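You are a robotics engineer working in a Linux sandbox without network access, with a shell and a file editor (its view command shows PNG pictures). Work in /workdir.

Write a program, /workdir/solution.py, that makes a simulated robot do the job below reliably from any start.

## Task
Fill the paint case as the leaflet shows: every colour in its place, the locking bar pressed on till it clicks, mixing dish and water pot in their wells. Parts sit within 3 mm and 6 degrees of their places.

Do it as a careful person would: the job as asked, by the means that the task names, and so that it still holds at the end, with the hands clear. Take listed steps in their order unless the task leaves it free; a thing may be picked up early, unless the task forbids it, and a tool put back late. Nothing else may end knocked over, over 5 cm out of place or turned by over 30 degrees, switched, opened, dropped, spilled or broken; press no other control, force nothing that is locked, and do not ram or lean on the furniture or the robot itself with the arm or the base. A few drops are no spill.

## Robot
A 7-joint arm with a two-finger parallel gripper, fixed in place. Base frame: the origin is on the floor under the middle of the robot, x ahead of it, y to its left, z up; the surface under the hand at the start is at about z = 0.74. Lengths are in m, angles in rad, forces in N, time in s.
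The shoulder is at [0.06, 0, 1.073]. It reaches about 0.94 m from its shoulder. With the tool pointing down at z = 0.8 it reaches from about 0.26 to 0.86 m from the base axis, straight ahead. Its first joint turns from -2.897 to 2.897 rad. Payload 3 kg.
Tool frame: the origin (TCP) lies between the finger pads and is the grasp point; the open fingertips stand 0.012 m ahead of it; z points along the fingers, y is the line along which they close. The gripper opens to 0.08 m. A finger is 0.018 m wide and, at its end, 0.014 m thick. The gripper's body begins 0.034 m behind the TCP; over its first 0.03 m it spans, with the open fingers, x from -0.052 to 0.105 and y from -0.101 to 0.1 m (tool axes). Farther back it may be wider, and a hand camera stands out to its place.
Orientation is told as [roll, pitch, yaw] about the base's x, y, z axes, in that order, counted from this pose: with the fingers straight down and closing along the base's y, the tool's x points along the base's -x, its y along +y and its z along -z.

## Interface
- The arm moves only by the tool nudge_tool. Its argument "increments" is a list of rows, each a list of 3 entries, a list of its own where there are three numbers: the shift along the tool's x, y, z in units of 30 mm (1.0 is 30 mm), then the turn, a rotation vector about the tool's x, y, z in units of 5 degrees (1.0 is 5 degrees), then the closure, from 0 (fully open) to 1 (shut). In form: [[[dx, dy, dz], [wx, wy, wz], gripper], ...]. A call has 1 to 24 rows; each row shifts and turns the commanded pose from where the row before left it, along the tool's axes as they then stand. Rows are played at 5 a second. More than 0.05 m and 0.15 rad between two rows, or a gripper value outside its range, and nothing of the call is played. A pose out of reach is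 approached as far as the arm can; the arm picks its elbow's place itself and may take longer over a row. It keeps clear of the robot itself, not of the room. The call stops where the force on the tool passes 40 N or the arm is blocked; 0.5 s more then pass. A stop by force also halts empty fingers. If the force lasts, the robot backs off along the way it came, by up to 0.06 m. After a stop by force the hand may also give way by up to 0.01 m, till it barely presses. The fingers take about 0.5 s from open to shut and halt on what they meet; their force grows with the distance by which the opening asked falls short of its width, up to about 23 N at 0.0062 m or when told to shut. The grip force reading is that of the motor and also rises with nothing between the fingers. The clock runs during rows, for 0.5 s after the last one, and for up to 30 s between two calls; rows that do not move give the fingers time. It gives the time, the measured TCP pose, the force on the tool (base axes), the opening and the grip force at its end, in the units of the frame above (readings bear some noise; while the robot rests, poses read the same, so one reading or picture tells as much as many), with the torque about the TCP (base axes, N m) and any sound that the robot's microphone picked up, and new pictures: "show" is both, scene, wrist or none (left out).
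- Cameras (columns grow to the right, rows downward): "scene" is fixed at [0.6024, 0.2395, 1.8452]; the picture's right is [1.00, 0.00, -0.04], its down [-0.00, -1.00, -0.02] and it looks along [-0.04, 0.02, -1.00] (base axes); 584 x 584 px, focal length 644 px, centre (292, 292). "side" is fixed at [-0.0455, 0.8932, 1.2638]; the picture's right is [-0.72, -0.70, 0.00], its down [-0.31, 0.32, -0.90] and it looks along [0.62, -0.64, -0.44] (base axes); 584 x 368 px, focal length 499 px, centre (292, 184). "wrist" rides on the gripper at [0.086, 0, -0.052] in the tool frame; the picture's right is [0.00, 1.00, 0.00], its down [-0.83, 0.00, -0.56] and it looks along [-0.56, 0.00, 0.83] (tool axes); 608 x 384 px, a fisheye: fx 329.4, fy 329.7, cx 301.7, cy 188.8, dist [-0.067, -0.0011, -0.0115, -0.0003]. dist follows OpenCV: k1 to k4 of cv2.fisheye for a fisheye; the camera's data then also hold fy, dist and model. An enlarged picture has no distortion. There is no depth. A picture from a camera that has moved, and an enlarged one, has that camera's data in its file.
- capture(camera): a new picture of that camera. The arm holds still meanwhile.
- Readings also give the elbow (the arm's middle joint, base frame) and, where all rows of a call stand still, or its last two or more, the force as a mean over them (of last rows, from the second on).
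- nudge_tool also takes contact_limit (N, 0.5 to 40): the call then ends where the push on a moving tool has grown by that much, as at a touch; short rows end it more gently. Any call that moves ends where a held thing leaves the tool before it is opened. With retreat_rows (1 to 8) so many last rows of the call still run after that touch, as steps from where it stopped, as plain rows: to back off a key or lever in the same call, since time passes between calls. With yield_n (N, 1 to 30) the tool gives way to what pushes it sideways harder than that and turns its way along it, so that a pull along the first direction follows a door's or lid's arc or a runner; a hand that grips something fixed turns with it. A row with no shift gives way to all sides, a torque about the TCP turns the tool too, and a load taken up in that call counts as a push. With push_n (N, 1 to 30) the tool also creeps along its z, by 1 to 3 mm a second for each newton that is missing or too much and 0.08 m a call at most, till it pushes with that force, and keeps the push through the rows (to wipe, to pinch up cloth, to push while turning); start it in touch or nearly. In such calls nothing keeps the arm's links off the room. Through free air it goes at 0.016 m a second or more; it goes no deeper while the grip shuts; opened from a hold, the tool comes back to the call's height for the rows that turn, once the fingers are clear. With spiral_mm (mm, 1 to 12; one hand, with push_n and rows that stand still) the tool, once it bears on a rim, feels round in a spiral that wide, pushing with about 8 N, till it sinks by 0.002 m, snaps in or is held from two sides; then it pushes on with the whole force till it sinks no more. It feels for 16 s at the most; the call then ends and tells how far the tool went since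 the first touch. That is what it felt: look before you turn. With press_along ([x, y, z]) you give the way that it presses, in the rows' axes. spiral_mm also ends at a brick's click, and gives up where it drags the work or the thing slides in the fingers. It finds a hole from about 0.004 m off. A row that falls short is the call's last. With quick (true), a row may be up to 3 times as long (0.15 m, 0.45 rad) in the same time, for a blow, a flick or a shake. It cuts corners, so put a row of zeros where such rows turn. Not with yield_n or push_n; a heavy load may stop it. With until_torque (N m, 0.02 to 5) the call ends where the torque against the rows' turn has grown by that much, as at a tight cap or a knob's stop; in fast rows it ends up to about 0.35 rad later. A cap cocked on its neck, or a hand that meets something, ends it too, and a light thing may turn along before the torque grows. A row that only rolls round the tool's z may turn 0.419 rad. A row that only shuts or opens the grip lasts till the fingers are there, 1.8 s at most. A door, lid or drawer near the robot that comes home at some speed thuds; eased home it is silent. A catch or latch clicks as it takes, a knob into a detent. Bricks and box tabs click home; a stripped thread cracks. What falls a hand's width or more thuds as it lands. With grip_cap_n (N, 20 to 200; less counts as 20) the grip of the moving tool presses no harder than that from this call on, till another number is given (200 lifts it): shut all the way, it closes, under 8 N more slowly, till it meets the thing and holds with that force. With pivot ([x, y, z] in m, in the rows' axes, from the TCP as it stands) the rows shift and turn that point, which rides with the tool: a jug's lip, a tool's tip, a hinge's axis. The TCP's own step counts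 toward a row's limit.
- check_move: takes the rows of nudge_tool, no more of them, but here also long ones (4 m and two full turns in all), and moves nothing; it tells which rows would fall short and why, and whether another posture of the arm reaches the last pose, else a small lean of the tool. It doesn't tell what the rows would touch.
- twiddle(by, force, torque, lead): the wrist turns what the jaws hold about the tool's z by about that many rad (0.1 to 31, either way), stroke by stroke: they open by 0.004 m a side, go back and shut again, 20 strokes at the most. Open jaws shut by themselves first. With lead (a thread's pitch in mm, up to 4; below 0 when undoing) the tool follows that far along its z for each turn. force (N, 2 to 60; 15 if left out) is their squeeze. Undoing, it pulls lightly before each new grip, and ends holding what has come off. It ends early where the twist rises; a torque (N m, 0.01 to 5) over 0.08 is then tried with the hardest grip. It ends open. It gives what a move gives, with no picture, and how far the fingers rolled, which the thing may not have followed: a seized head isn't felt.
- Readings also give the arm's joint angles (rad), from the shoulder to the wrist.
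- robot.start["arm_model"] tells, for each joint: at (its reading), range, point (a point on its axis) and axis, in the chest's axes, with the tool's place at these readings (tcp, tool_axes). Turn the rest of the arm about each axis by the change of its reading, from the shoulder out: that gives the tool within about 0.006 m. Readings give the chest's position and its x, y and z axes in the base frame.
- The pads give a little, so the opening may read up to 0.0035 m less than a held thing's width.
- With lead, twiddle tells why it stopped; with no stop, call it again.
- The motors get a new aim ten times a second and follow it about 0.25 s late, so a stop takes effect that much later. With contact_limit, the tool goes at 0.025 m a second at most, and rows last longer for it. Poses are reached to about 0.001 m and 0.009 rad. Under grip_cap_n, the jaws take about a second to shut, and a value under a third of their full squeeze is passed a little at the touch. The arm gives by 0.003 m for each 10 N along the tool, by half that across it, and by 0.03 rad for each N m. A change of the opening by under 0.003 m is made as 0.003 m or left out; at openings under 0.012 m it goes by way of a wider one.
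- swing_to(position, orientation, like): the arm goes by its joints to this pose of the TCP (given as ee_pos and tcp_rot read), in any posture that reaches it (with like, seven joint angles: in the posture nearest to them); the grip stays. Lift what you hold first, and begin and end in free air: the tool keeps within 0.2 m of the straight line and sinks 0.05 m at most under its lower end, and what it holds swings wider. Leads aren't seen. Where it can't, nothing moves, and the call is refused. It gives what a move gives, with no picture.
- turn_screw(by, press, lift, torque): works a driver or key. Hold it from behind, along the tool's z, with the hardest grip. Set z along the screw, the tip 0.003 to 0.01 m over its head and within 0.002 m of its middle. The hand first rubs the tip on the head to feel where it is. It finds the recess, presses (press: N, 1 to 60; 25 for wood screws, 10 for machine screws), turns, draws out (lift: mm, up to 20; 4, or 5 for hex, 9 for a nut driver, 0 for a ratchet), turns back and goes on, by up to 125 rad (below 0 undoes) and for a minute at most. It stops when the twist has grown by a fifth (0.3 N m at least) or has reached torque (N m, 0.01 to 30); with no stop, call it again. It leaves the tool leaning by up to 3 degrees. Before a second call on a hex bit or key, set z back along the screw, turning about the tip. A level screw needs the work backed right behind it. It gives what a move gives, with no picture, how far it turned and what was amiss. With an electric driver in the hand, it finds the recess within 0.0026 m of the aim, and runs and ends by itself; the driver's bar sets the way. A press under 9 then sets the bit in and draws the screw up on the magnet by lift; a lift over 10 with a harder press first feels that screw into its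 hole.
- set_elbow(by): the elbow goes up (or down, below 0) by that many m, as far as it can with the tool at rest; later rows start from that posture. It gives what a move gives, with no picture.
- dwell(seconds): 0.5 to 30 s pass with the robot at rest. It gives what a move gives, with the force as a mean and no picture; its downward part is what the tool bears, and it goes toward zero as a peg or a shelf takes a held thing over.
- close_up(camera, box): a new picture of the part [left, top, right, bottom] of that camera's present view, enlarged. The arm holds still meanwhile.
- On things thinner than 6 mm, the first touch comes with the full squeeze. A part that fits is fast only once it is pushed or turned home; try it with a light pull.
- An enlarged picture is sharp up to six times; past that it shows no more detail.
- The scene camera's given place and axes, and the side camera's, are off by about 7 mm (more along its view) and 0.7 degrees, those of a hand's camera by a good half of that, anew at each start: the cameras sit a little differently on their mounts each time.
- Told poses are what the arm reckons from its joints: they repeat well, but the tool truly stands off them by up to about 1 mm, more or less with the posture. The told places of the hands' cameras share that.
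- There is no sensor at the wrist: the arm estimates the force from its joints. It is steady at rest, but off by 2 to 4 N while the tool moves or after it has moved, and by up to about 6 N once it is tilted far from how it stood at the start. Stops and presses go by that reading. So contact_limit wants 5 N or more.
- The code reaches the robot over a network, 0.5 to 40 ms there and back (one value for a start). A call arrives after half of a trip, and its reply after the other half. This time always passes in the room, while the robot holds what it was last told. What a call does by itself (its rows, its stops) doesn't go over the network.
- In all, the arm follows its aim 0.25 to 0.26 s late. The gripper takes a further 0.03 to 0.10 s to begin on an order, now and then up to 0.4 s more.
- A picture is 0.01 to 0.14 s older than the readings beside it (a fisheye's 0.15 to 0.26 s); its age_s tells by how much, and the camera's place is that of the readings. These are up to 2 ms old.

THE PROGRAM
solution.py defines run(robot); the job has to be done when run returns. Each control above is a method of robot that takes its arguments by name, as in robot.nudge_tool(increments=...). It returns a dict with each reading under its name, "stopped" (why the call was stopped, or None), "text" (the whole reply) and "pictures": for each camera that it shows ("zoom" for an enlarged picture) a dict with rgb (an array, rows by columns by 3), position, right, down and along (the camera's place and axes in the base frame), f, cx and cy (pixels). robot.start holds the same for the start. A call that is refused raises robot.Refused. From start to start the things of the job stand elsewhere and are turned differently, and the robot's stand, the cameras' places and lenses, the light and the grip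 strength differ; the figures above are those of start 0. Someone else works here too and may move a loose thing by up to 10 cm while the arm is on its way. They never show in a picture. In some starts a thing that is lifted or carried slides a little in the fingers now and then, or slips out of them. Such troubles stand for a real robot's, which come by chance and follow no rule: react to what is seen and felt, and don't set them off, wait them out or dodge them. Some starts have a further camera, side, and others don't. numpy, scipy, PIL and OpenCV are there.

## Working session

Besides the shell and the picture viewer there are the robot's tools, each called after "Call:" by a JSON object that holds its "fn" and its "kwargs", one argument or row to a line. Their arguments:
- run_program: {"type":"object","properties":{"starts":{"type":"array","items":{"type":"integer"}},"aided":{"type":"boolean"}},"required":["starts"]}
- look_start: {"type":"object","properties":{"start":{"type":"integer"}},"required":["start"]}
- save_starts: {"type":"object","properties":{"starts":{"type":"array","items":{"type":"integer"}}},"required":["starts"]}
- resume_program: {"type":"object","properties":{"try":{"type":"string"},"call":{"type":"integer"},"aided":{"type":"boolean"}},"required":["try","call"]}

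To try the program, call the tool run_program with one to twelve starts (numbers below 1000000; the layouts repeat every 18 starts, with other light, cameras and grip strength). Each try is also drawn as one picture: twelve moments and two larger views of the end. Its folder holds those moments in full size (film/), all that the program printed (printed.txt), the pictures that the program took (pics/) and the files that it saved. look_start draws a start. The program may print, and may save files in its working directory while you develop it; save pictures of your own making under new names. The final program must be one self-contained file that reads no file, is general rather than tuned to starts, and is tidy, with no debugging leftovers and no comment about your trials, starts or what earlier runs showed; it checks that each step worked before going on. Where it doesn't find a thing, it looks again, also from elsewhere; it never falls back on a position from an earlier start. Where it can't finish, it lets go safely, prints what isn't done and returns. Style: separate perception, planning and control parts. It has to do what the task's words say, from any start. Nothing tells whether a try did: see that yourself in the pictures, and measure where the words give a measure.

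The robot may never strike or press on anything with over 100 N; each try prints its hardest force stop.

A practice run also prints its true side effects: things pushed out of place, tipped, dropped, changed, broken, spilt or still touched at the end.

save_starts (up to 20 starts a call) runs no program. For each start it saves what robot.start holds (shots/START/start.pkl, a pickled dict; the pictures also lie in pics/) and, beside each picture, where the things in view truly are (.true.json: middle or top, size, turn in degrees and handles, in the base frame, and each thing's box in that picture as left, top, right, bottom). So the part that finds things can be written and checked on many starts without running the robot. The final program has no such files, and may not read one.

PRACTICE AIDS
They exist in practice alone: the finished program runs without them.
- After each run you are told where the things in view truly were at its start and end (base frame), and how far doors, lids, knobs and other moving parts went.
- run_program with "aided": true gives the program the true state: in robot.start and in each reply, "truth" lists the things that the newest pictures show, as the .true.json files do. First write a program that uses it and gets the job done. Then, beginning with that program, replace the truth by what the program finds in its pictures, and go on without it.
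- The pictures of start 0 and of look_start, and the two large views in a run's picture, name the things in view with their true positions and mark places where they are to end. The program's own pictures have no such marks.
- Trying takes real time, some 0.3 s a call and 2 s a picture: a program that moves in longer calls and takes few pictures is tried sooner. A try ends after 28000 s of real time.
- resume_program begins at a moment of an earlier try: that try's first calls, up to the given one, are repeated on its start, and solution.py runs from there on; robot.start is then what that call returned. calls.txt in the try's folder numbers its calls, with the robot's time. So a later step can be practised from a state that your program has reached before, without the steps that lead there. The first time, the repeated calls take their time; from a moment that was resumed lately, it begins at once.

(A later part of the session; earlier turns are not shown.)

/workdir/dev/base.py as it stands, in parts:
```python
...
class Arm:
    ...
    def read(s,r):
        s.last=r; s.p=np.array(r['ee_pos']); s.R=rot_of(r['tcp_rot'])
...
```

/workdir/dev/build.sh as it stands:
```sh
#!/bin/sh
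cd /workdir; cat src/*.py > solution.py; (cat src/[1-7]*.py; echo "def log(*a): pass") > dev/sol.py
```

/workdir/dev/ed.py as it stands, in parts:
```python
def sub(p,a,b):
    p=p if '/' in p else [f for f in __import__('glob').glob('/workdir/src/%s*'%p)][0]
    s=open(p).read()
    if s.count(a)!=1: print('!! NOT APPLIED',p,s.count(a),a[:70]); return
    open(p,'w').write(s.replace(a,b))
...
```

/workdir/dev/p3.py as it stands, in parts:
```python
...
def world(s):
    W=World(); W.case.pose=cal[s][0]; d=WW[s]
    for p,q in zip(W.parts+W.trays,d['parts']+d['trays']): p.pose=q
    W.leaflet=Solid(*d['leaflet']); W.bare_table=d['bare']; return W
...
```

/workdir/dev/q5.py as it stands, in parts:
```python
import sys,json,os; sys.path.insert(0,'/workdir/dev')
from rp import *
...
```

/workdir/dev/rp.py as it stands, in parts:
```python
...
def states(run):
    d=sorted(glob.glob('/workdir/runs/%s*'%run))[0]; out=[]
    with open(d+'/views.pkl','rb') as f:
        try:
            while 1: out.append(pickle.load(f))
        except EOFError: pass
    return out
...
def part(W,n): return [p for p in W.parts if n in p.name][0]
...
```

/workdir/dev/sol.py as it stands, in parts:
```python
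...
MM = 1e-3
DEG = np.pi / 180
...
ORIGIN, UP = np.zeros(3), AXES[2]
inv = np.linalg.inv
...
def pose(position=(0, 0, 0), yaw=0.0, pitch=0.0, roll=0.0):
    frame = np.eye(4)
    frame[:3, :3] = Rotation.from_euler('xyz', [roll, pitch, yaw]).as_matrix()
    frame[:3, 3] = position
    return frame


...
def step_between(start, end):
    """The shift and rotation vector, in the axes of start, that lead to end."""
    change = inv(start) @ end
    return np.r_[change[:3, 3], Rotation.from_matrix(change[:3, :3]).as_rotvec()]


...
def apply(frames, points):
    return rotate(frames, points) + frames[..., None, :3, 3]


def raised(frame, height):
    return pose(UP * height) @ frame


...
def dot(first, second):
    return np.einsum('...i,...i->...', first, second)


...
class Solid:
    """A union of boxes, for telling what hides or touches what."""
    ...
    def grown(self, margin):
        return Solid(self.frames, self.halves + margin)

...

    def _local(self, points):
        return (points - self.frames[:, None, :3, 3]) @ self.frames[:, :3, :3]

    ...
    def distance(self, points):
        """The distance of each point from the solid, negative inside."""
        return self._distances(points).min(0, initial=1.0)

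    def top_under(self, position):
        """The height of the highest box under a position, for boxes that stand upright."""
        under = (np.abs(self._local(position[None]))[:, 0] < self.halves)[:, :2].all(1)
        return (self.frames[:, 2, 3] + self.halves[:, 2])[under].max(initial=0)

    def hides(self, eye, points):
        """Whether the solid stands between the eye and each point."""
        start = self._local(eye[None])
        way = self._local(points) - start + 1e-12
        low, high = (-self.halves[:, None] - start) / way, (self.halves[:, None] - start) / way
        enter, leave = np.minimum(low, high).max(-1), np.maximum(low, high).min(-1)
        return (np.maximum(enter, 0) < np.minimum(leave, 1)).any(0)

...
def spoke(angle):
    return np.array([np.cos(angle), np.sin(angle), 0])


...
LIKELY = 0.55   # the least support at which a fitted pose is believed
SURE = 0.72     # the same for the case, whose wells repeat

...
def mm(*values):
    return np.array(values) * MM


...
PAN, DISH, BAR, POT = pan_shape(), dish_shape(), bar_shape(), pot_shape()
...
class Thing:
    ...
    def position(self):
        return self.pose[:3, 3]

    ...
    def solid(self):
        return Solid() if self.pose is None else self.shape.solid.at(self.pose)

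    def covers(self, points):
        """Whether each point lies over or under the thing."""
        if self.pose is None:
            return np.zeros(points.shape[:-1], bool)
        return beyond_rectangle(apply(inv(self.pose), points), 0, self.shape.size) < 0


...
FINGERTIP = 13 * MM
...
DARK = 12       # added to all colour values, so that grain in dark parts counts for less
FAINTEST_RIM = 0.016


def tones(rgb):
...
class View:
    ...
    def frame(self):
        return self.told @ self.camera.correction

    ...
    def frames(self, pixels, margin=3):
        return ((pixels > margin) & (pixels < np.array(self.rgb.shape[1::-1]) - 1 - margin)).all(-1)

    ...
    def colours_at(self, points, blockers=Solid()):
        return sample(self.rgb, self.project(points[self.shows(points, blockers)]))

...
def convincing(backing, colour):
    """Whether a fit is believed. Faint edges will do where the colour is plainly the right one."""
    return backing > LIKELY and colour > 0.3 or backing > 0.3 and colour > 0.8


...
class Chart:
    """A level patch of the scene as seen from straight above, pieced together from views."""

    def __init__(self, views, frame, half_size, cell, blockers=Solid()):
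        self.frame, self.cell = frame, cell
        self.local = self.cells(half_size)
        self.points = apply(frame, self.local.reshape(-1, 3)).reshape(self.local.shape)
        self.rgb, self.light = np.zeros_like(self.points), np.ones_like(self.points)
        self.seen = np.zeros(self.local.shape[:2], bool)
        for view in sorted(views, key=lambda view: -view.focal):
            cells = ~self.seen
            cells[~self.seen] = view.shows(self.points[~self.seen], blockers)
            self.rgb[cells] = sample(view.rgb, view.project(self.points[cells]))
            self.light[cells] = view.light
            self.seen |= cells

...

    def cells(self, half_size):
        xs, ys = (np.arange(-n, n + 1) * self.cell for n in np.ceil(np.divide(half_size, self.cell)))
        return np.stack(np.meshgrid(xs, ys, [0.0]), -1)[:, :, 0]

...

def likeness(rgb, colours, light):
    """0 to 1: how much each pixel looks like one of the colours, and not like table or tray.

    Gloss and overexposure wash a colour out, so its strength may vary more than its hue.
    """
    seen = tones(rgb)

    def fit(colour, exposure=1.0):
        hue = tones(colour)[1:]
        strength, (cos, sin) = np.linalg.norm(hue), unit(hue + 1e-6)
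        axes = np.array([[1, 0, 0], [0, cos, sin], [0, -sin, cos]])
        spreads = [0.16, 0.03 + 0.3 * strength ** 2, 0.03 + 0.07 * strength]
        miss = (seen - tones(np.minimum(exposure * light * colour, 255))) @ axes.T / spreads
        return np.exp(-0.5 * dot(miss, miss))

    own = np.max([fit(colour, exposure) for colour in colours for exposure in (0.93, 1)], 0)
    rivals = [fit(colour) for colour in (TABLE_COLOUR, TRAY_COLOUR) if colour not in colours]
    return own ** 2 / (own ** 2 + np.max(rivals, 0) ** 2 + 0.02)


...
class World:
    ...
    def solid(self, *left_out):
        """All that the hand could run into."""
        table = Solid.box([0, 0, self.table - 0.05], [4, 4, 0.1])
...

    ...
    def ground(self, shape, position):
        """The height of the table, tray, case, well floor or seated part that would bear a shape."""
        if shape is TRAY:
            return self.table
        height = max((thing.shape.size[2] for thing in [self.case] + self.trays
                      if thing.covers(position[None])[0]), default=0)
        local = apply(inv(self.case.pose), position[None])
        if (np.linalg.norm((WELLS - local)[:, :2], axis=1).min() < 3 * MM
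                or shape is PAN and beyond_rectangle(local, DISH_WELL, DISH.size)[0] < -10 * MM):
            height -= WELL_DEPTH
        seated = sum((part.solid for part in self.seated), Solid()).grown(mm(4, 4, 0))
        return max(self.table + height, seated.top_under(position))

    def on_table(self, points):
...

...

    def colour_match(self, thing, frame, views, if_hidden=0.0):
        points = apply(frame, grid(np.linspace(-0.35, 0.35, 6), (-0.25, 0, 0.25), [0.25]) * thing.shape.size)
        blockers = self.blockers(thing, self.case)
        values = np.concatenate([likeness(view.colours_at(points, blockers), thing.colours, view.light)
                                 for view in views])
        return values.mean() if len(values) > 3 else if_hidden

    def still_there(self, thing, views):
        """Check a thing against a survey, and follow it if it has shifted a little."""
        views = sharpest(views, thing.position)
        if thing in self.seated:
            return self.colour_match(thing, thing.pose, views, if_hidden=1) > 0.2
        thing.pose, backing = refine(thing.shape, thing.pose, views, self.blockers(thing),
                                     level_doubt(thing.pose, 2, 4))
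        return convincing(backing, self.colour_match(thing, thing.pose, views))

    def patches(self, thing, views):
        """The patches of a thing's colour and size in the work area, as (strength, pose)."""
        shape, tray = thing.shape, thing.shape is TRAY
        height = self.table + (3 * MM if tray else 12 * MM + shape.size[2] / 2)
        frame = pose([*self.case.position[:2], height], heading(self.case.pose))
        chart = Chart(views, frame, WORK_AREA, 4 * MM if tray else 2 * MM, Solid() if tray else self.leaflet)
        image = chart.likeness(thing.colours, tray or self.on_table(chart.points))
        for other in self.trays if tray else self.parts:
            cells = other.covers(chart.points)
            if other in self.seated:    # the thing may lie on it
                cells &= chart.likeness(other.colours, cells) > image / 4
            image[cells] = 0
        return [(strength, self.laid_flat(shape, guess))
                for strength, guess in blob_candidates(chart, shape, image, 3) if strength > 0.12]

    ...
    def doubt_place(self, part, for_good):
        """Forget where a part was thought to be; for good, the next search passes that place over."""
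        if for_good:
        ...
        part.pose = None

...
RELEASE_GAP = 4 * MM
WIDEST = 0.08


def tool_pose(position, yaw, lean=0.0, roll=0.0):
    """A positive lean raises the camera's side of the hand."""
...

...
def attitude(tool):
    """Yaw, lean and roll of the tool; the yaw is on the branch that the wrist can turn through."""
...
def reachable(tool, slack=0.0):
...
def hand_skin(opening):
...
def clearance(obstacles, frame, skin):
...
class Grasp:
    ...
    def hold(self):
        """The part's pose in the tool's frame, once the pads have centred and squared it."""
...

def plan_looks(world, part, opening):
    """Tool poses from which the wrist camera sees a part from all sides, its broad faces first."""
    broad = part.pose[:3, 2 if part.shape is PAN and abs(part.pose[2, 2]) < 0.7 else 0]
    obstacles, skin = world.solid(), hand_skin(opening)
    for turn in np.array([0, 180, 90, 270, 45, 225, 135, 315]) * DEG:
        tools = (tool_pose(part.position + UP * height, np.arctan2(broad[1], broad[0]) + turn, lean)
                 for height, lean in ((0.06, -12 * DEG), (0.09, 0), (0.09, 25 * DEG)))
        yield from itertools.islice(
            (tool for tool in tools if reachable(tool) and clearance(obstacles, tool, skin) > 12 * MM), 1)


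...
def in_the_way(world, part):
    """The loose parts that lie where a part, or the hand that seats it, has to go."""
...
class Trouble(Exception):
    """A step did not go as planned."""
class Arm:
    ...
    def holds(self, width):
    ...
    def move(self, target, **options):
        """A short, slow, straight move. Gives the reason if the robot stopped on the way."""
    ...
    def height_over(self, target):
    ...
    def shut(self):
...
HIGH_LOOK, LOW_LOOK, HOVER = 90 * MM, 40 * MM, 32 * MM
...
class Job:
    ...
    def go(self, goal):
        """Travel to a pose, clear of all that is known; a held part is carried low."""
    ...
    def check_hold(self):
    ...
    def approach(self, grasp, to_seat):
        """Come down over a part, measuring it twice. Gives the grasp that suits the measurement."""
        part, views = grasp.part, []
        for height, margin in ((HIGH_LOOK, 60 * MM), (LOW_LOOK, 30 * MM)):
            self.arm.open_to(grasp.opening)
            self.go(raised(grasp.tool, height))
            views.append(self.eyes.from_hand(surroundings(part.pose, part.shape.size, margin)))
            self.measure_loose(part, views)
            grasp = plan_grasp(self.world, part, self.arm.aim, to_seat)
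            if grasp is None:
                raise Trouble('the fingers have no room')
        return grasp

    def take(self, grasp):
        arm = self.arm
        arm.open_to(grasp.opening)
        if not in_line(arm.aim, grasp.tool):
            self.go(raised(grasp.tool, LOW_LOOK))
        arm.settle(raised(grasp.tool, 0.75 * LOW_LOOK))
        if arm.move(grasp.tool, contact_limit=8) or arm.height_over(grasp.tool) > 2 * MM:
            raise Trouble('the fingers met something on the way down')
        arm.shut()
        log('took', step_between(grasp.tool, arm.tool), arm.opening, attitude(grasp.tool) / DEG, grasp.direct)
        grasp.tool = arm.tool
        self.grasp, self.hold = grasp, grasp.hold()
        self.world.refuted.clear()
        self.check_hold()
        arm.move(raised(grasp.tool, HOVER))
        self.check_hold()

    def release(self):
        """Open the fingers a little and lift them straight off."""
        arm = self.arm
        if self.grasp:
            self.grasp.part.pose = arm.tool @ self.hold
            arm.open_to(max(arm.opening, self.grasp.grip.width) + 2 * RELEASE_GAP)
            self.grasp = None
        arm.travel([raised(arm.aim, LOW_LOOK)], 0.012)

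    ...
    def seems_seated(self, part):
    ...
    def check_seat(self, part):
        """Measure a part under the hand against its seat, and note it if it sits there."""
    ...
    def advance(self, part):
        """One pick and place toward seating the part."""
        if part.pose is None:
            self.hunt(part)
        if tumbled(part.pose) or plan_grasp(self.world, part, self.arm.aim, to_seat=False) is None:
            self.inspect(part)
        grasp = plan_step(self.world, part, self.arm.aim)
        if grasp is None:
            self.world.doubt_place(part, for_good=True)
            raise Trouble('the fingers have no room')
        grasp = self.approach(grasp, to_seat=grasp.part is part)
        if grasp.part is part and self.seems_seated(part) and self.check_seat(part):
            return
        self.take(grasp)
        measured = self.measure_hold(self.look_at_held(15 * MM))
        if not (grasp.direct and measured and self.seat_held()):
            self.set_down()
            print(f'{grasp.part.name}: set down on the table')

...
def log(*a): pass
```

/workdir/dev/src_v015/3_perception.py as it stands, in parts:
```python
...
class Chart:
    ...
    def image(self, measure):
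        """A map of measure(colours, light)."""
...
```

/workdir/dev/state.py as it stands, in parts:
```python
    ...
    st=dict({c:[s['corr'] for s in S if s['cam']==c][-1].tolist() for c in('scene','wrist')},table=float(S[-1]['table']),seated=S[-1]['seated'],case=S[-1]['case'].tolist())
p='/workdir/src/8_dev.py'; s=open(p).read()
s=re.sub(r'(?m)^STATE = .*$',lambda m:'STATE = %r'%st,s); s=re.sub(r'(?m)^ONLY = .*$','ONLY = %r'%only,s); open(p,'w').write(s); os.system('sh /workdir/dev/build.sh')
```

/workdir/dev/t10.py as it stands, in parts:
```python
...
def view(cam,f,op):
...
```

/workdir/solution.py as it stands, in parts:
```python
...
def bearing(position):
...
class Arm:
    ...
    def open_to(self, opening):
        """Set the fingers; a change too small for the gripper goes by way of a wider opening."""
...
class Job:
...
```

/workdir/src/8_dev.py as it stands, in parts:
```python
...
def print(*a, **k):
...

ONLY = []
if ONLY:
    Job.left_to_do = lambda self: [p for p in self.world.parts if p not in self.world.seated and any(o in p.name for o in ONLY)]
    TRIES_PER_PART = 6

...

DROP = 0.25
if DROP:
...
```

```bash
cd /workdir && cat dev/ed.py && python - <<'E'
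import sys; sys.path.insert(0,'/workdir/dev')
from ed import *
# --- geometry
sub('1','''    def _local(self, points):''','''    def taller_than(self, height):
        keep = self.frames[:, 2, 3] + dot(np.abs(self.frames[:, 2, :3]), self.halves) > height
        return Solid(self.frames[keep], self.halves[keep])

    def _local(self, points):''')
# --- perception
sub('3','''        self.frame, self.cell = frame, cell
''','''        self.frame, self.cell, self.eye = frame, cell, views[0].frame[:3, 3]
''')
sub('3','''pieced together from views."""''','''pieced together from views of one camera."""''')
sub('3','''    def cells(self, half_size):''','''    def showing(self, solid, cells):
        """Those of the cells in which the solid is seen, be it over the chart's level or under it."""
        shown = cells.copy()
        shown[cells] = solid.hides(self.eye, 2 * self.points[cells] - self.eye)
        return shown

    def cells(self, half_size):''')
sub('3','''def likeness(rgb, colours, light):''','''def under_glare(colour, glare):
    """The colour with a lamp's reflection on it, which adds white light."""
    return tuple(np.round(255 * (np.divide(colour, 255) ** 2.2 + glare) ** (1 / 2.2)))


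def likeness(rgb, colours, light):''')
sub('3','''    Gloss and overexposure wash a colour out''','''    Sheen and overexposure wash a colour out''')
sub('3','''FAINTEST_RIM = 0.016
''','''FAINTEST_RIM = 0.016
GLARES = (0, 0.04, 0.1, 0.18)   # shares of white that a lamp's reflection may add to a colour
''')
# --- world
sub('4','''floor or seated part that would''','''floor or part that would''')
sub('4','''        seated = sum((part.solid for part in self.seated), Solid()).grown(mm(4, 4, 0))
        return max(self.table + height, seated.top_under(position))''','''        bearers = sum((part.solid for part in self.parts
                       if part in self.seated or shape is PAN and part.shape in (BAR, DISH)), Solid())
        return max(self.table + height, bearers.grown(mm(4, 4, 0)).top_under(position))''')
sub('4','''    def colour_match(self, thing, frame, views, if_hidden=0.0):
''','''    def colour_match(self, thing, frame, views, glares=(0,), if_hidden=0.0):
        colours = [under_glare(colour, glare) for colour in thing.colours for glare in glares]
''')
sub('4','''likeness(view.colours_at(points, blockers), thing.colours, view.light)''','''likeness(view.colours_at(points, blockers), colours, view.light)''')
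sub('4','''thing.pose, views, if_hidden=1) > 0.2''','''thing.pose, views, GLARES, if_hidden=1) > 0.2''')
sub('4','''        return convincing(backing, self.colour_match(thing, thing.pose, views))''','''        return (convincing(backing, self.colour_match(thing, thing.pose, views))
                or backing > SURE and self.colour_match(thing, thing.pose, views, GLARES) > 0.3)''')
sub('4','''            cells = other.covers(chart.points)
            if other in self.seated:    # the thing may lie on it
                cells &= chart.likeness(other.colours, cells) > image / 4
            image[cells] = 0
''','''            # The thing may lie on another one, so only what looks like that one is passed over.
            cells = chart.showing(other.solid.grown(2 * MM), image > 0.02)
            image[chart.likeness(other.colours, cells) > image / 4] = 0
''')
sub('2','''# the same for the case, whose wells repeat''','''# the same where a wrong fit is easily had, as on the case's repeating wells''')
# --- planning
sub('5','''def plan_looks(world, part, opening):''','''def plan_slide(world, part, now):
    """Where shut fingertips, set on a hemmed-in part, begin and end to drag it free; or None."""
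    body = apply(part.pose, part.shape.solid.skin(6 * MM))
    obstacles, skin = world.solid(part), hand_skin(0)
    walls = obstacles.taller_than(body[:, 2].min() + 3 * MM)

    def room(shift):
        return walls.distance(body + shift).min()

    def runs_free(shift):
        return (room(shift) > 12 * MM and world.on_table(part.position + 2 * shift)
                and min(map(room, np.linspace(ORIGIN, shift, 8))) > room(ORIGIN) - MM)

    shifts = filter(runs_free, (SLIDE * spoke(angle) for angle in np.arange(0, 360, 15) * DEG))
    tools = [tool_pose([*part.position[:2], body[:, 2].max() + FINGERTIP], attitude(now)[0] + turn)
             for turn in np.array([0, 45, -45, 90, -90, 180]) * DEG]
    for shift, start in itertools.product(sorted(shifts, key=room, reverse=True), tools):
        ends = start, pose(shift) @ start
        if all(reachable(end) and clearance(obstacles, end, skin) > MM for end in ends):
            return ends
    return None


def plan_looks(world, part, opening):''')
sub('5','''WIDEST = 0.08
''','''WIDEST = 0.08
SLIDE = 35 * MM                 # how far a hemmed-in part is dragged
''')
# --- job
sub('7','''Gives the grasp that suits the measurement."""''','''Gives the grasp that suits it then, or None."""''')
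sub('7','''            if grasp is None:
                raise Trouble('the fingers have no room')
        return grasp
''','''            if grasp is None:
                break
        return grasp
''')
sub('7','''        grasp.tool = arm.tool
        self.grasp, self.hold = grasp, grasp.hold()
        self.world.refuted.clear()
        self.check_hold()
''','''        if not arm.holds(grasp.grip.width):
            self.world.doubt_place(grasp.part, for_good=True)
            raise Trouble('the fingers shut on nothing')
        grasp.tool = arm.tool
        self.grasp, self.hold = grasp, grasp.hold()
        self.world.refuted.clear()
''')
sub('7','''    def release(self):''','''    def slide_free(self, part):
        """Drag a part, with the fingertips on its top, to where the fingers have room beside it."""
        arm, ends = self.arm, plan_slide(self.world, part, self.arm.aim)
        if ends is None:
            self.world.doubt_place(part, for_good=True)
            raise Trouble('the fingers have no room')
        start, end = ends
        arm.shut()
        self.go(raised(start, HOVER / 2))
        arm.move(raised(start, -10 * MM), contact_limit=5)
        log('took slide', step_between(start, arm.tool), arm.reading['wrist_force'])
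        arm.move(raised(end, arm.height_over(end)), push_n=7)
        log('took slid', step_between(end, arm.tool), arm.reading['wrist_force'], arm.reading['text'][:300])
        part.pose = end @ inv(start) @ part.pose
        self.release()
        print(f'{part.name}: slid free')

    def release(self):''')
sub('7','''        if grasp is None:
            self.world.doubt_place(part, for_good=True)
            raise Trouble('the fingers have no room')
        grasp = self.approach(grasp, to_seat=grasp.part is part)
        if grasp.part is part and self.seems_seated(part) and self.check_seat(part):
            return
        self.take(grasp)
''','''        mover = grasp.part if grasp else (in_the_way(self.world, part) + [part])[0]
        grasp = grasp and self.approach(grasp, to_seat=mover is part)
        if mover is part and self.seems_seated(part) and self.check_seat(part):
            return
        if grasp is None:
            self.slide_free(mover)
            return
        self.take(grasp)
''')
sub('7','''            print(f'{grasp.part.name}: set down on the table')''','''            print(f'{mover.name}: set down on the table')''')
E
sh dev/build.sh; time python dev/t3.py 031 032 2>&1 | cut -c1-420
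```

```text
def sub(p,a,b):
    p=p if '/' in p else [f for f in __import__('glob').glob('/workdir/src/%s*'%p)][0]
    s=open(p).read()
    if s.count(a)!=1: print('!! NOT APPLIED',p,s.count(a),a[:70]); return
    open(p,'w').write(s.replace(a,b))
def cut(p,a,b,new):
    p=p if '/' in p else [f for f in __import__('glob').glob('/workdir/src/%s*'%p)][0]
    s=open(p).read(); i=s.index(a); j=s.index(b,i+1) if b else len(s); open(p,'w').write(s[:i]+new+s[j:])
('031_start112', 17, 7.7, [])
('031_start113', 18, 7.5, [])
('031_start114', 17, 7.6, [])
('031_start115', 16, 7.9, [])
('031_start116', 19, 7.4, [])
('031_start117', 16, 7.5, [])
('031_start118', 16, 7.8, [])
('031_start119', 18, 7.4, [])
('031_start120', 16, 7.4, [])
('031_start121', 17, 7.6, [])
('031_start122', 17, 7.2, [])
('031_start123', 18, 7.6, [])
('032_start200', 22, 7.2, [])
('032_start203', 41, 7.7, [(216, 'mixing dish', ([455.0, 377.0, 750.0], 0), ([487.0, 343.0, 750.0], 0)), (222, 'mixing dish', ([455.0, 377.0, 750.0], 0), ([487.0, 343.0, 750.0], 0)), (228, 'mixing dish', ([455.0, 377.0, 750.0], 0), ([487.0, 343.0, 750.0], 0)), (234, 'mixing dish', ([455.0, 377.0, 750.0], 0), ([487.0, 343.0, 750.0], 0)), (240, 'mixing dish', ([455.0, 377.0, 750.0], 0), ([487.0, 343.0, 750.0], 0)), (24
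('032_start206', 39, 7.3, [(208, 'grey pan', ([387.0, 446.0, 753.0], 81), None), (255, 'black pan', ([416.0, 287.0, 747.0], 0), ([200.0, 512.0, 747.0], 0)), (262, 'black pan', ([451.0, 811.0, 754.0], 82), ([444.0, 437.0, 755.0], 97)), (274, 'black pan', ([446.0, 809.0, 747.0], 0), ([446.0, 436.0, 755.0], 97)), (286, 'black pan', ([450.0, 806.0, 747.0], 0), ([434.0, 420.0, 750.0], 13)), (296, 'black pan', None, ([438.
('032_start209', 23, 7.2, [])
('032_start212', 27, 7.2, [])
('032_start215', 18, 7.2, [])
real	2m58.056s
user	4m47.273s
sys	0m8.837s
```

```bash
cd /workdir && grep -n "==\|>>" runs/032_start203/log.txt | grep -A4 -m3 "dish" | cut -c1-120 | head; python - <<'E'
import sys; sys.path.insert(0,'/workdir/dev')
from rp import *
S=states('032_start203')
for i in range(196,218): print(i,S[i]['cam'],S[i]['clock'],S[i]['held'],end=' | ')
E
head -c 300 runs/032_start203/calls.txt
```

```text
791:== mixing dish 984.8 []
818:>> mixing dish: the arm did not arrive (DROPPED mixing dish)
822:== mixing dish 1017 []
857:>> mixing dish: the arm did not arrive (DROPPED mixing dish)
861:== mixing dish 1074 []
870:>> mixing dish: the fingers have no room
873:== mixing dish 1107 []
196 scene 984.8 None | 197 scene 984.8 None | 198 wrist 992.2 None | 199 wrist 993.8 None | 200 wrist 1001.9 mixing dish | 201 scene 1016.6 None | 202 scene 1016.6 None | 203 scene 1016.6 None | 204 scene 1016.6 None | 205 wrist 1031.3 None | 206 wrist 1039.6 None | 207 wrist 1048.2 None | 208 wrist 1050.4 None | 209 wrist 1060.5 mixing dish | 210 scene 1074.4 None | 211 scene 1074.4 None | 212 scene 1074.4 None | 213 scene 1074.4 None | 214 wrist 1087.9 None | 215 wrist 1096.5 None | 216 scene 1107.2 None | 217 scene 1107.2 None | 1 3.8 s nudge_tool
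2 4.9 s set_elbow
3 4.9 s close_up
4 6.7 s close_up
5 12.1 s nudge_tool
6 12.1 s close_up
7 18.2 s nudge_tool
8 18.2 s close_up
9 26.2 s nudge_tool
10 27.1 s nudge_tool
11 28.1 s set_elbow
12 28.1 s close_up
13 34.5 s nudge_tool
14 35.7 s set_elbow
15 35.8 s close_up
16 43.9 s nud
```

```bash
cd /workdir && grep -n " 107[0-9]\.[0-9] s" runs/032_start203/calls.txt | head -4; sed -i 's/^DROP = .*/DROP = 0.0/' src/8_dev.py; python dev/state.py 032_start203 1074.5 dish,pot; grep -n "^DROP\|^ONLY" solution.py
```

```text
746:746 1073.3 s nudge_tool
747:747 1074.4 s set_elbow
748:748 1074.4 s close_up
749:749 1074.7 s close_up
2028:ONLY = ['dish', 'pot']
2060:DROP = 0.0
```

Call:
{"fn": "resume_program", "kwargs": {
  "try": "032_start203",
  "call": 747
}}

```text
start 203: the program ran to its end; ended at 1211 s after 101 calls; force stops 0; side effects: none; picture: runs/036_start203/film.png
truly, at the start (base frame, m): paint case middle [0.522, 0.478, 0.755], turned -48.0 degrees; white paint pan middle [0.614, 0.301, 0.754], turned 49.0 degrees; yellow paint pan middle [0.31, 0.595, 0.754], turned 11.0 degrees; orange paint pan middle [0.615, 0.207, 0.753], turned 33.0 degrees; red paint pan middle [0.25, 0.611, 0.754], turned -60.0 degrees; pink paint pan middle [0.308, 0.675, 0.754], turned -51.0 degrees; purple paint pan middle [0.772, 0.276, 0.754], turned 137.0 degrees; blue paint pan middle [0.578, 0.255, 0.754], turned 38.0 degrees; teal paint pan middle [0.68, 0.231, 0.754], turned -85.0 degrees; green paint pan middle [0.414, 0.668, 0.754], turned -37.0 degrees; brown paint pan middle [0.786, 0.198, 0.754], turned -138.0 degrees; grey paint pan middle [0.378, 0.624, 0.754], turned -172.0 degrees; black paint pan middle [0.297, 0.532, 0.754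], turned -123.0 degrees; mixing dish middle [0.781, 0.343, 0.754], turned -42.0 degrees; water pot middle [0.445, 0.742, 0.771], turned -45.0 degrees; locking bar middle [0.279, 0.753, 0.757], turned 45.0 degrees
truly, at the end (base frame, m): paint case middle [0.522, 0.479, 0.755], turned -48.0 degrees; white paint pan middle [0.447, 0.545, 0.754], turned 132.0 degrees; yellow paint pan middle [0.473, 0.516, 0.754], turned -49.0 degrees; orange paint pan middle [0.5, 0.486, 0.754], turned -47.0 degrees; red paint pan middle [0.528, 0.456, 0.754], turned -48.0 degrees; pink paint pan middle [0.554, 0.427, 0.754], turned -48.0 degrees; purple paint pan middle [0.581, 0.397, 0.754], turned 132.0 degrees; blue paint pan middle [0.409, 0.512, 0.754], turned -48.0 degrees; teal paint pan middle [0.437, 0.482, 0.754], turned -47.0 degrees; green paint pan middle [0.464, 0.453, 0.754], turned -48.0 degrees; brown paint pan middle [0.491, 0.423, 0.754], turned -48.0 degrees; grey paint pan middle [0.518, 0.393, 0.754], turned 132.0 degrees; black paint pan middle [0.544, 0.363, 0.754], turned -48.0 degrees; mixing dish middle [0.532, 0.547, 0.754], turned -48.0 degrees; water pot middle [0.622, 0.447, 0.771], turned -43.0 degrees; locking bar middle [0.495, 0.454, 0.773], turned 132.0 degrees
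mixing dish: slid free
The case is filled and the bar has clicked.
```

```bash
cd /workdir && grep "==\|>>\|took\|look\|seat" runs/036_start203/log.txt | cut -c1-260
```

```text
== mixing dish 1077 []
look [-0.1 -0.0 -0.0 | 0.0 -0.0 0.1] 0.7267 1.708e-06
took slide [0.3 -0.6 10.6 | 0.4 0.2 -0.0] [-0.2, -1.0, 0.6]
took slid [1.1 -2.2 11.9 | 0.5 0.2 0.1] [-0.3, 0.1, 8.2] clock: 1112.4
>> mixing dish: slid free
== mixing dish 1119 []
look [0.4 0.0 -0.0 | 0.0 -0.0 0.1] 0.8839 2.415e-06
look [-0.3 0.2 -0.0 | 0.0 -0.0 -0.0] 0.8483 2.561e-06
took [0.0 0.1 -0.4 | -0.0 -0.0 -0.3] 0.0497 [131.9  -0.    0. ] True
seat [-0.4 0.6 -0.8 | -0.0 0.0 -0.2] 0.9587 [-0.4 0.6 -1.1 | 0.1 0.2 -0.2] 0.971
>> mixing dish: seated
== water pot 1162 []
look [-0.3 -2.6 -0.0 | -0.0 -0.0 -1.0] 0.9188 0
look [0.4 0.5 -0.0 | 0.0 -0.0 -3.4] 0.8619 0
took [-0.1 -0.3 -0.2 | -0.0 -0.2 0.1] 0.0482 [204.7  21.    0. ] True
seat [0.3 0.0 -0.7 | -0.0 -0.0 -1.1] 0.9167 [0.2 -0.3 -1.2 | 0.3 -0.2 -0.2] 0.8914
>> water pot: seated
>> The case is filled and the bar has clicked.
```

View /workdir/runs/036_start203/film.png

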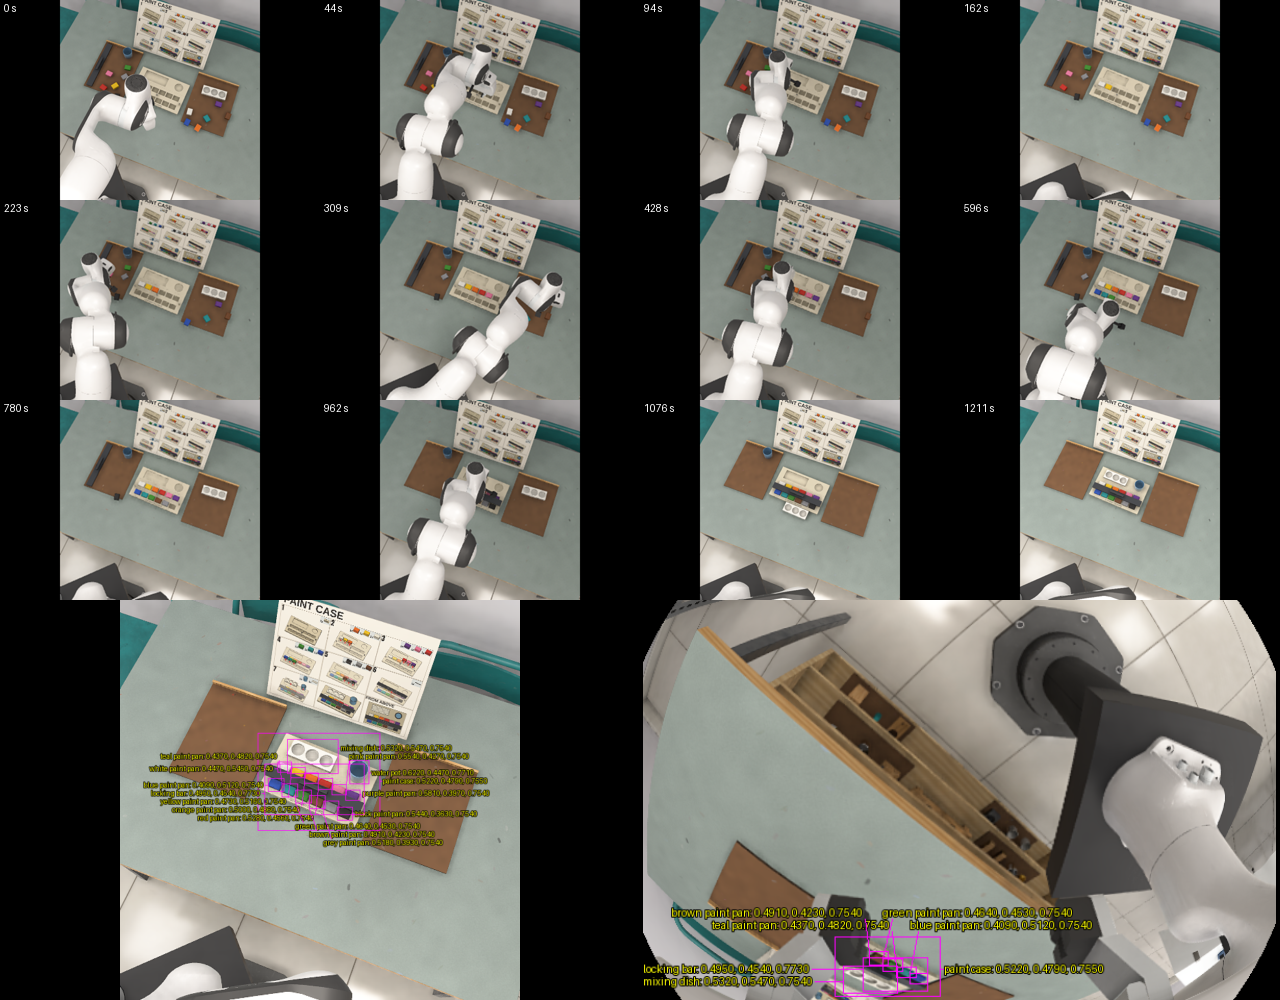

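```bash
cd /workdir && cat >> src/8_dev.py <<'E'


ONTO = {'white': 'bar', 'yellow': 'dish', 'orange': 'teal', 'red': 'bar', 'blue': 'dish'}
if ONTO:
    _seat_held = Job.seat_held

    def _onto(self):
        name = self.grasp.part.name.split()[0]
        if name in ONTO:
            key = ONTO.pop(name)
            other = [p for p in self.world.parts if key in p.name][0]
            rng = np.random.default_rng()
            if other.pose is not None:
                spot = apply(other.pose, (rng.uniform(-0.5, 0.5, 3) * other.shape.size * [0.9, 1, 0])[None])[0]
                spot[2] = other.position[2] + other.shape.size[2] / 2 + 0.028
                goal = tool_pose(spot, bearing(spot) + rng.uniform(-1, 1), 0.2)
                if reachable(goal):
                    self.go(goal)
                    self.arm.open_to(self.arm.opening + 0.008)
                    raise Trouble('DROPPED on ' + other.name)
        return _seat_held(self)
    Job.seat_held = _onto
E
python dev/state.py; python - <<'E'
import re
p='/workdir/src/8_dev.py'; s=open(p).read()
s=re.sub(r'(?m)^ONLY = .*$',"ONLY = ['white','yellow','orange','red','blue']",s).replace('TRIES_PER_PART = 6','TRIES_PER_PART = 10'); open(p,'w').write(s)
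E
sh dev/build.sh; grep -n "^ONLY\|^DROP\|^STATE\|^ONTO" solution.py
```

```text
2007:STATE = None
2028:ONLY = ['white','yellow','orange','red','blue']
2060:DROP = 0.0
2080:ONTO = {'white': 'bar', 'yellow': 'dish', 'orange': 'teal', 'red': 'bar', 'blue': 'dish'}
```

Call:
{"fn": "run_program", "kwargs": {
  "starts": [216,219,222,226],
  "aided": true
}}

```text
start 216: the program ran to its end; ended at 402 s after 296 calls; force stops 0; side effects: none; picture: runs/037_start216/film.png
truly, at the start (base frame, m): paint case middle [0.62, 0.27, 0.755], turned -90.0 degrees; white paint pan middle [0.622, 0.067, 0.754], turned -164.0 degrees; yellow paint pan middle [0.482, 0.539, 0.753], turned 12.0 degrees; orange paint pan middle [0.505, -0.026, 0.754], turned 146.0 degrees; red paint pan middle [0.564, 0.531, 0.754], turned -137.0 degrees; pink paint pan middle [0.571, 0.585, 0.754], turned 161.0 degrees; purple paint pan middle [0.525, -0.08, 0.754], turned -96.0 degrees; blue paint pan middle [0.535, 0.075, 0.754], turned 27.0 degrees; teal paint pan middle [0.615, -0.11, 0.754], turned -100.0 degrees; green paint pan middle [0.665, 0.48, 0.754], turned -82.0 degrees; brown paint pan middle [0.57, -0.028, 0.754], turned 152.0 degrees; grey paint pan middle [0.64, 0.559, 0.754], turned -93.0 degrees; black paint pan middle [0.577, 0.476, 0.754], turned 13.0 degrees; mixing dish middle [0.695, -0.01, 0.754], turned -87.0 degrees; water pot middle [0.74, 0.51, 0.771], turned -90.0 degrees; locking bar middle [0.63, 0.635, 0.757], turned 0.0 degrees
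truly, at the end (base frame, m): paint case middle [0.62, 0.27, 0.755], turned -90.0 degrees; white paint pan middle [0.609, 0.369, 0.754], turned -90.0 degrees; yellow paint pan middle [0.609, 0.33, 0.754], turned 90.0 degrees; orange paint pan middle [0.609, 0.289, 0.754], turned -90.0 degrees; red paint pan middle [0.609, 0.249, 0.754], turned -90.0 degrees; pink paint pan middle [0.571, 0.585, 0.754], turned 161.0 degrees; purple paint pan middle [0.525, -0.08, 0.754], turned -96.0 degrees; blue paint pan middle [0.559, 0.369, 0.754], turned 90.0 degrees; teal paint pan middle [0.616, -0.11, 0.754], turned -100.0 degrees; green paint pan middle [0.665, 0.48, 0.754], turned -82.0 degrees; brown paint pan middle [0.57, -0.028, 0.754], turned 152.0 degrees; grey paint pan middle [0.64, 0.559, 0.754], turned -93.0 degrees; black paint pan middle [0.577, 0.476, 0.754], turned 13.0 degrees; mixing dish middle [0.695, -0.01, 0.754], turned -87.0 degrees; water pot middle [0.74, 0.51, 0.771], turned -90.0 degrees; locking bar middle [0.63, 0.635, 0.757], turned 0.0 degrees
yellow pan: DROPPED on mixing dish
orange pan: DROPPED on teal pan
orange pan: set down on the table
blue pan: DROPPED on mixing dish
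The case is filled and the bar has clicked.

start 219: the program ran to its end; ended at 410 s after 309 calls; force stops 0; side effects: none; picture: runs/037_start219/film.png
truly, at the start (base frame, m): paint case middle [0.703, 0.119, 0.755], turned -90.0 degrees; white paint pan middle [0.718, -0.075, 0.754], turned 126.0 degrees; yellow paint pan middle [0.65, 0.412, 0.754], turned 79.0 degrees; orange paint pan middle [0.622, -0.177, 0.754], turned -119.0 degrees; red paint pan middle [0.58, 0.397, 0.753], turned 154.0 degrees; pink paint pan middle [0.645, 0.358, 0.754], turned -31.0 degrees; purple paint pan middle [0.681, -0.203, 0.754], turned 41.0 degrees; blue paint pan middle [0.578, -0.097, 0.752], turned -24.0 degrees; teal paint pan middle [0.738, -0.167, 0.754], turned 84.0 degrees; green paint pan middle [0.765, 0.33, 0.754], turned -82.0 degrees; brown paint pan middle [0.689, -0.143, 0.754], turned 62.0 degrees; grey paint pan middle [0.765, 0.41, 0.754], turned -96.0 degrees; black paint pan middle [0.655, 0.294, 0.754], turned 34.0 degrees; mixing dish middle [0.795, -0.16, 0.754], turned -87.0 degrees; water pot middle [0.84, 0.36, 0.771], turned -90.0 degrees; locking bar middle [0.73, 0.485, 0.757], turned 0.0 degrees
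truly, at the end (base frame, m): paint case middle [0.703, 0.119, 0.755], turned -90.0 degrees; white paint pan middle [0.691, 0.219, 0.754], turned -90.0 degrees; yellow paint pan middle [0.692, 0.179, 0.754], turned -90.0 degrees; orange paint pan middle [0.691, 0.139, 0.754], turned -90.0 degrees; red paint pan middle [0.692, 0.099, 0.754], turned 90.0 degrees; pink paint pan middle [0.645, 0.358, 0.754], turned -31.0 degrees; purple paint pan middle [0.681, -0.203, 0.754], turned 41.0 degrees; blue paint pan middle [0.641, 0.218, 0.754], turned 90.0 degrees; teal paint pan middle [0.738, -0.167, 0.754], turned 84.0 degrees; green paint pan middle [0.765, 0.33, 0.754], turned -82.0 degrees; brown paint pan middle [0.689, -0.143, 0.754], turned 62.0 degrees; grey paint pan middle [0.765, 0.41, 0.754], turned -96.0 degrees; black paint pan middle [0.655, 0.294, 0.754], turned 34.0 degrees; mixing dish middle [0.795, -0.16, 0.754], turned -87.0 degrees; water pot middle [0.84, 0.36, 0.771], turned -90.0 degrees; locking bar middle [0.73, 0.485, 0.757], turned 0.0 degrees
yellow pan: DROPPED on mixing dish
yellow pan: set down on the table
orange pan: DROPPED on teal pan
red pan: set down on the table
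blue pan: set down on the table
The case is filled and the bar has clicked.

start 222: the program ran to its end; ended at 297 s after 222 calls; force stops 0; side effects: none; picture: runs/037_start222/film.png
truly, at the start (base frame, m): paint case middle [0.601, 0.417, 0.755], turned -45.0 degrees; white paint pan middle [0.75, 0.257, 0.754], turned 76.0 degrees; yellow paint pan middle [0.36, 0.456, 0.752], turned 136.0 degrees; orange paint pan middle [0.749, 0.12, 0.754], turned -57.0 degrees; red paint pan middle [0.427, 0.489, 0.754], turned 156.0 degrees; pink paint pan middle [0.378, 0.605, 0.754], turned -51.0 degrees; purple paint pan middle [0.796, 0.096, 0.754], turned -42.0 degrees; blue paint pan middle [0.683, 0.224, 0.754], turned 171.0 degrees; teal paint pan middle [0.859, 0.171, 0.754], turned 143.0 degrees; green paint pan middle [0.484, 0.598, 0.754], turned -37.0 degrees; brown paint pan middle [0.805, 0.223, 0.754], turned -125.0 degrees; grey paint pan middle [0.375, 0.528, 0.754], turned -71.0 degrees; black paint pan middle [0.435, 0.548, 0.754], turned -43.0 degrees; mixing dish middle [0.856, 0.266, 0.754], turned -43.0 degrees; water pot middle [0.516, 0.672, 0.771], turned -45.0 degrees; locking bar middle [0.35, 0.682, 0.757], turned 45.0 degrees
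truly, at the end (base frame, m): paint case middle [0.6, 0.417, 0.755], turned -45.0 degrees; white paint pan middle [0.522, 0.479, 0.754], turned 135.0 degrees; yellow paint pan middle [0.55, 0.451, 0.754], turned 136.0 degrees; orange paint pan middle [0.578, 0.423, 0.754], turned -45.0 degrees; red paint pan middle [0.606, 0.395, 0.754], turned 135.0 degrees; pink paint pan middle [0.378, 0.605, 0.754], turned -51.0 degrees; purple paint pan middle [0.796, 0.096, 0.754], turned -42.0 degrees; blue paint pan middle [0.486, 0.445, 0.754], turned 135.0 degrees; teal paint pan middle [0.859, 0.171, 0.754], turned 143.0 degrees; green paint pan middle [0.484, 0.598, 0.754], turned -37.0 degrees; brown paint pan middle [0.805, 0.223, 0.754], turned -125.0 degrees; grey paint pan middle [0.375, 0.528, 0.754], turned -71.0 degrees; black paint pan middle [0.435, 0.548, 0.754], turned -43.0 degrees; mixing dish middle [0.856, 0.266, 0.754], turned -43.0 degrees; water pot middle [0.516, 0.672, 0.771], turned -45.0 degrees; locking bar middle [0.35, 0.682, 0.757], turned 45.0 degrees
yellow pan: set down on the table
The case is filled and the bar has clicked.

start 226: the program ran to its end; ended at 343 s after 241 calls; force stops 0; side effects: none; picture: runs/037_start226/film.png
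truly, at the start (base frame, m): paint case middle [0.594, 0.404, 0.755], turned -41.0 degrees; white paint pan middle [0.792, 0.151, 0.754], turned 135.0 degrees; yellow paint pan middle [0.376, 0.469, 0.754], turned -140.0 degrees; orange paint pan middle [0.721, 0.133, 0.754], turned 143.0 degrees; red paint pan middle [0.35, 0.563, 0.754], turned -69.0 degrees; pink paint pan middle [0.434, 0.522, 0.754], turned 63.0 degrees; purple paint pan middle [0.781, 0.102, 0.754], turned -51.0 degrees; blue paint pan middle [0.682, 0.201, 0.754], turned -53.0 degrees; teal paint pan middle [0.841, 0.129, 0.754], turned 14.0 degrees; green paint pan middle [0.484, 0.549, 0.754], turned -132.0 degrees; brown paint pan middle [0.764, 0.201, 0.754], turned 29.0 degrees; grey paint pan middle [0.406, 0.608, 0.754], turned -20.0 degrees; black paint pan middle [0.296, 0.522, 0.752], turned 154.0 degrees; mixing dish middle [0.852, 0.272, 0.754], turned -42.0 degrees; water pot middle [0.516, 0.672, 0.771], turned -45.0 degrees; locking bar middle [0.35, 0.682, 0.757], turned 45.0 degrees
truly, at the end (base frame, m): paint case middle [0.593, 0.401, 0.755], turned -42.0 degrees; white paint pan middle [0.511, 0.459, 0.754], turned 138.0 degrees; yellow paint pan middle [0.54, 0.433, 0.754], turned 138.0 degrees; orange paint pan middle [0.57, 0.406, 0.754], turned 138.0 degrees; red paint pan middle [0.6, 0.38, 0.754], turned -42.0 degrees; pink paint pan middle [0.434, 0.522, 0.754], turned 63.0 degrees; purple paint pan middle [0.781, 0.102, 0.754], turned -51.0 degrees; blue paint pan middle [0.478, 0.422, 0.754], turned -42.0 degrees; teal paint pan middle [0.841, 0.129, 0.754], turned 14.0 degrees; green paint pan middle [0.484, 0.549, 0.754], turned -132.0 degrees; brown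 paint pan middle [0.764, 0.201, 0.754], turned 29.0 degrees; grey paint pan middle [0.406, 0.608, 0.754], turned -20.0 degrees; black paint pan middle [0.296, 0.522, 0.752], turned 154.0 degrees; mixing dish middle [0.852, 0.272, 0.754], turned -42.0 degrees; water pot middle [0.516, 0.672, 0.771], turned -45.0 degrees; locking bar middle [0.35, 0.682, 0.757], turned 45.0 degrees
red pan: it is not where it was
red pan: DROPPED on locking bar
The case is filled and the bar has clicked.
```

```bash
cd /workdir && python - <<'E'
import re
p='/workdir/src/8_dev.py'; s=open(p).read()
s=re.sub(r'(?m)^ONLY = .*$',"ONLY = []",s); s=re.sub(r'(?m)^ONTO = .*$',"ONTO = {}",s); s=re.sub(r'(?m)^DROP = .*$',"DROP = 0.25",s); open(p,'w').write(s)
E
sh dev/build.sh; grep -n "^ONLY\|^DROP\|^STATE\|^ONTO" solution.py; cp -r src dev/src_v037
```

```text
2007:STATE = None
2028:ONLY = []
2060:DROP = 0.25
2080:ONTO = {}
```

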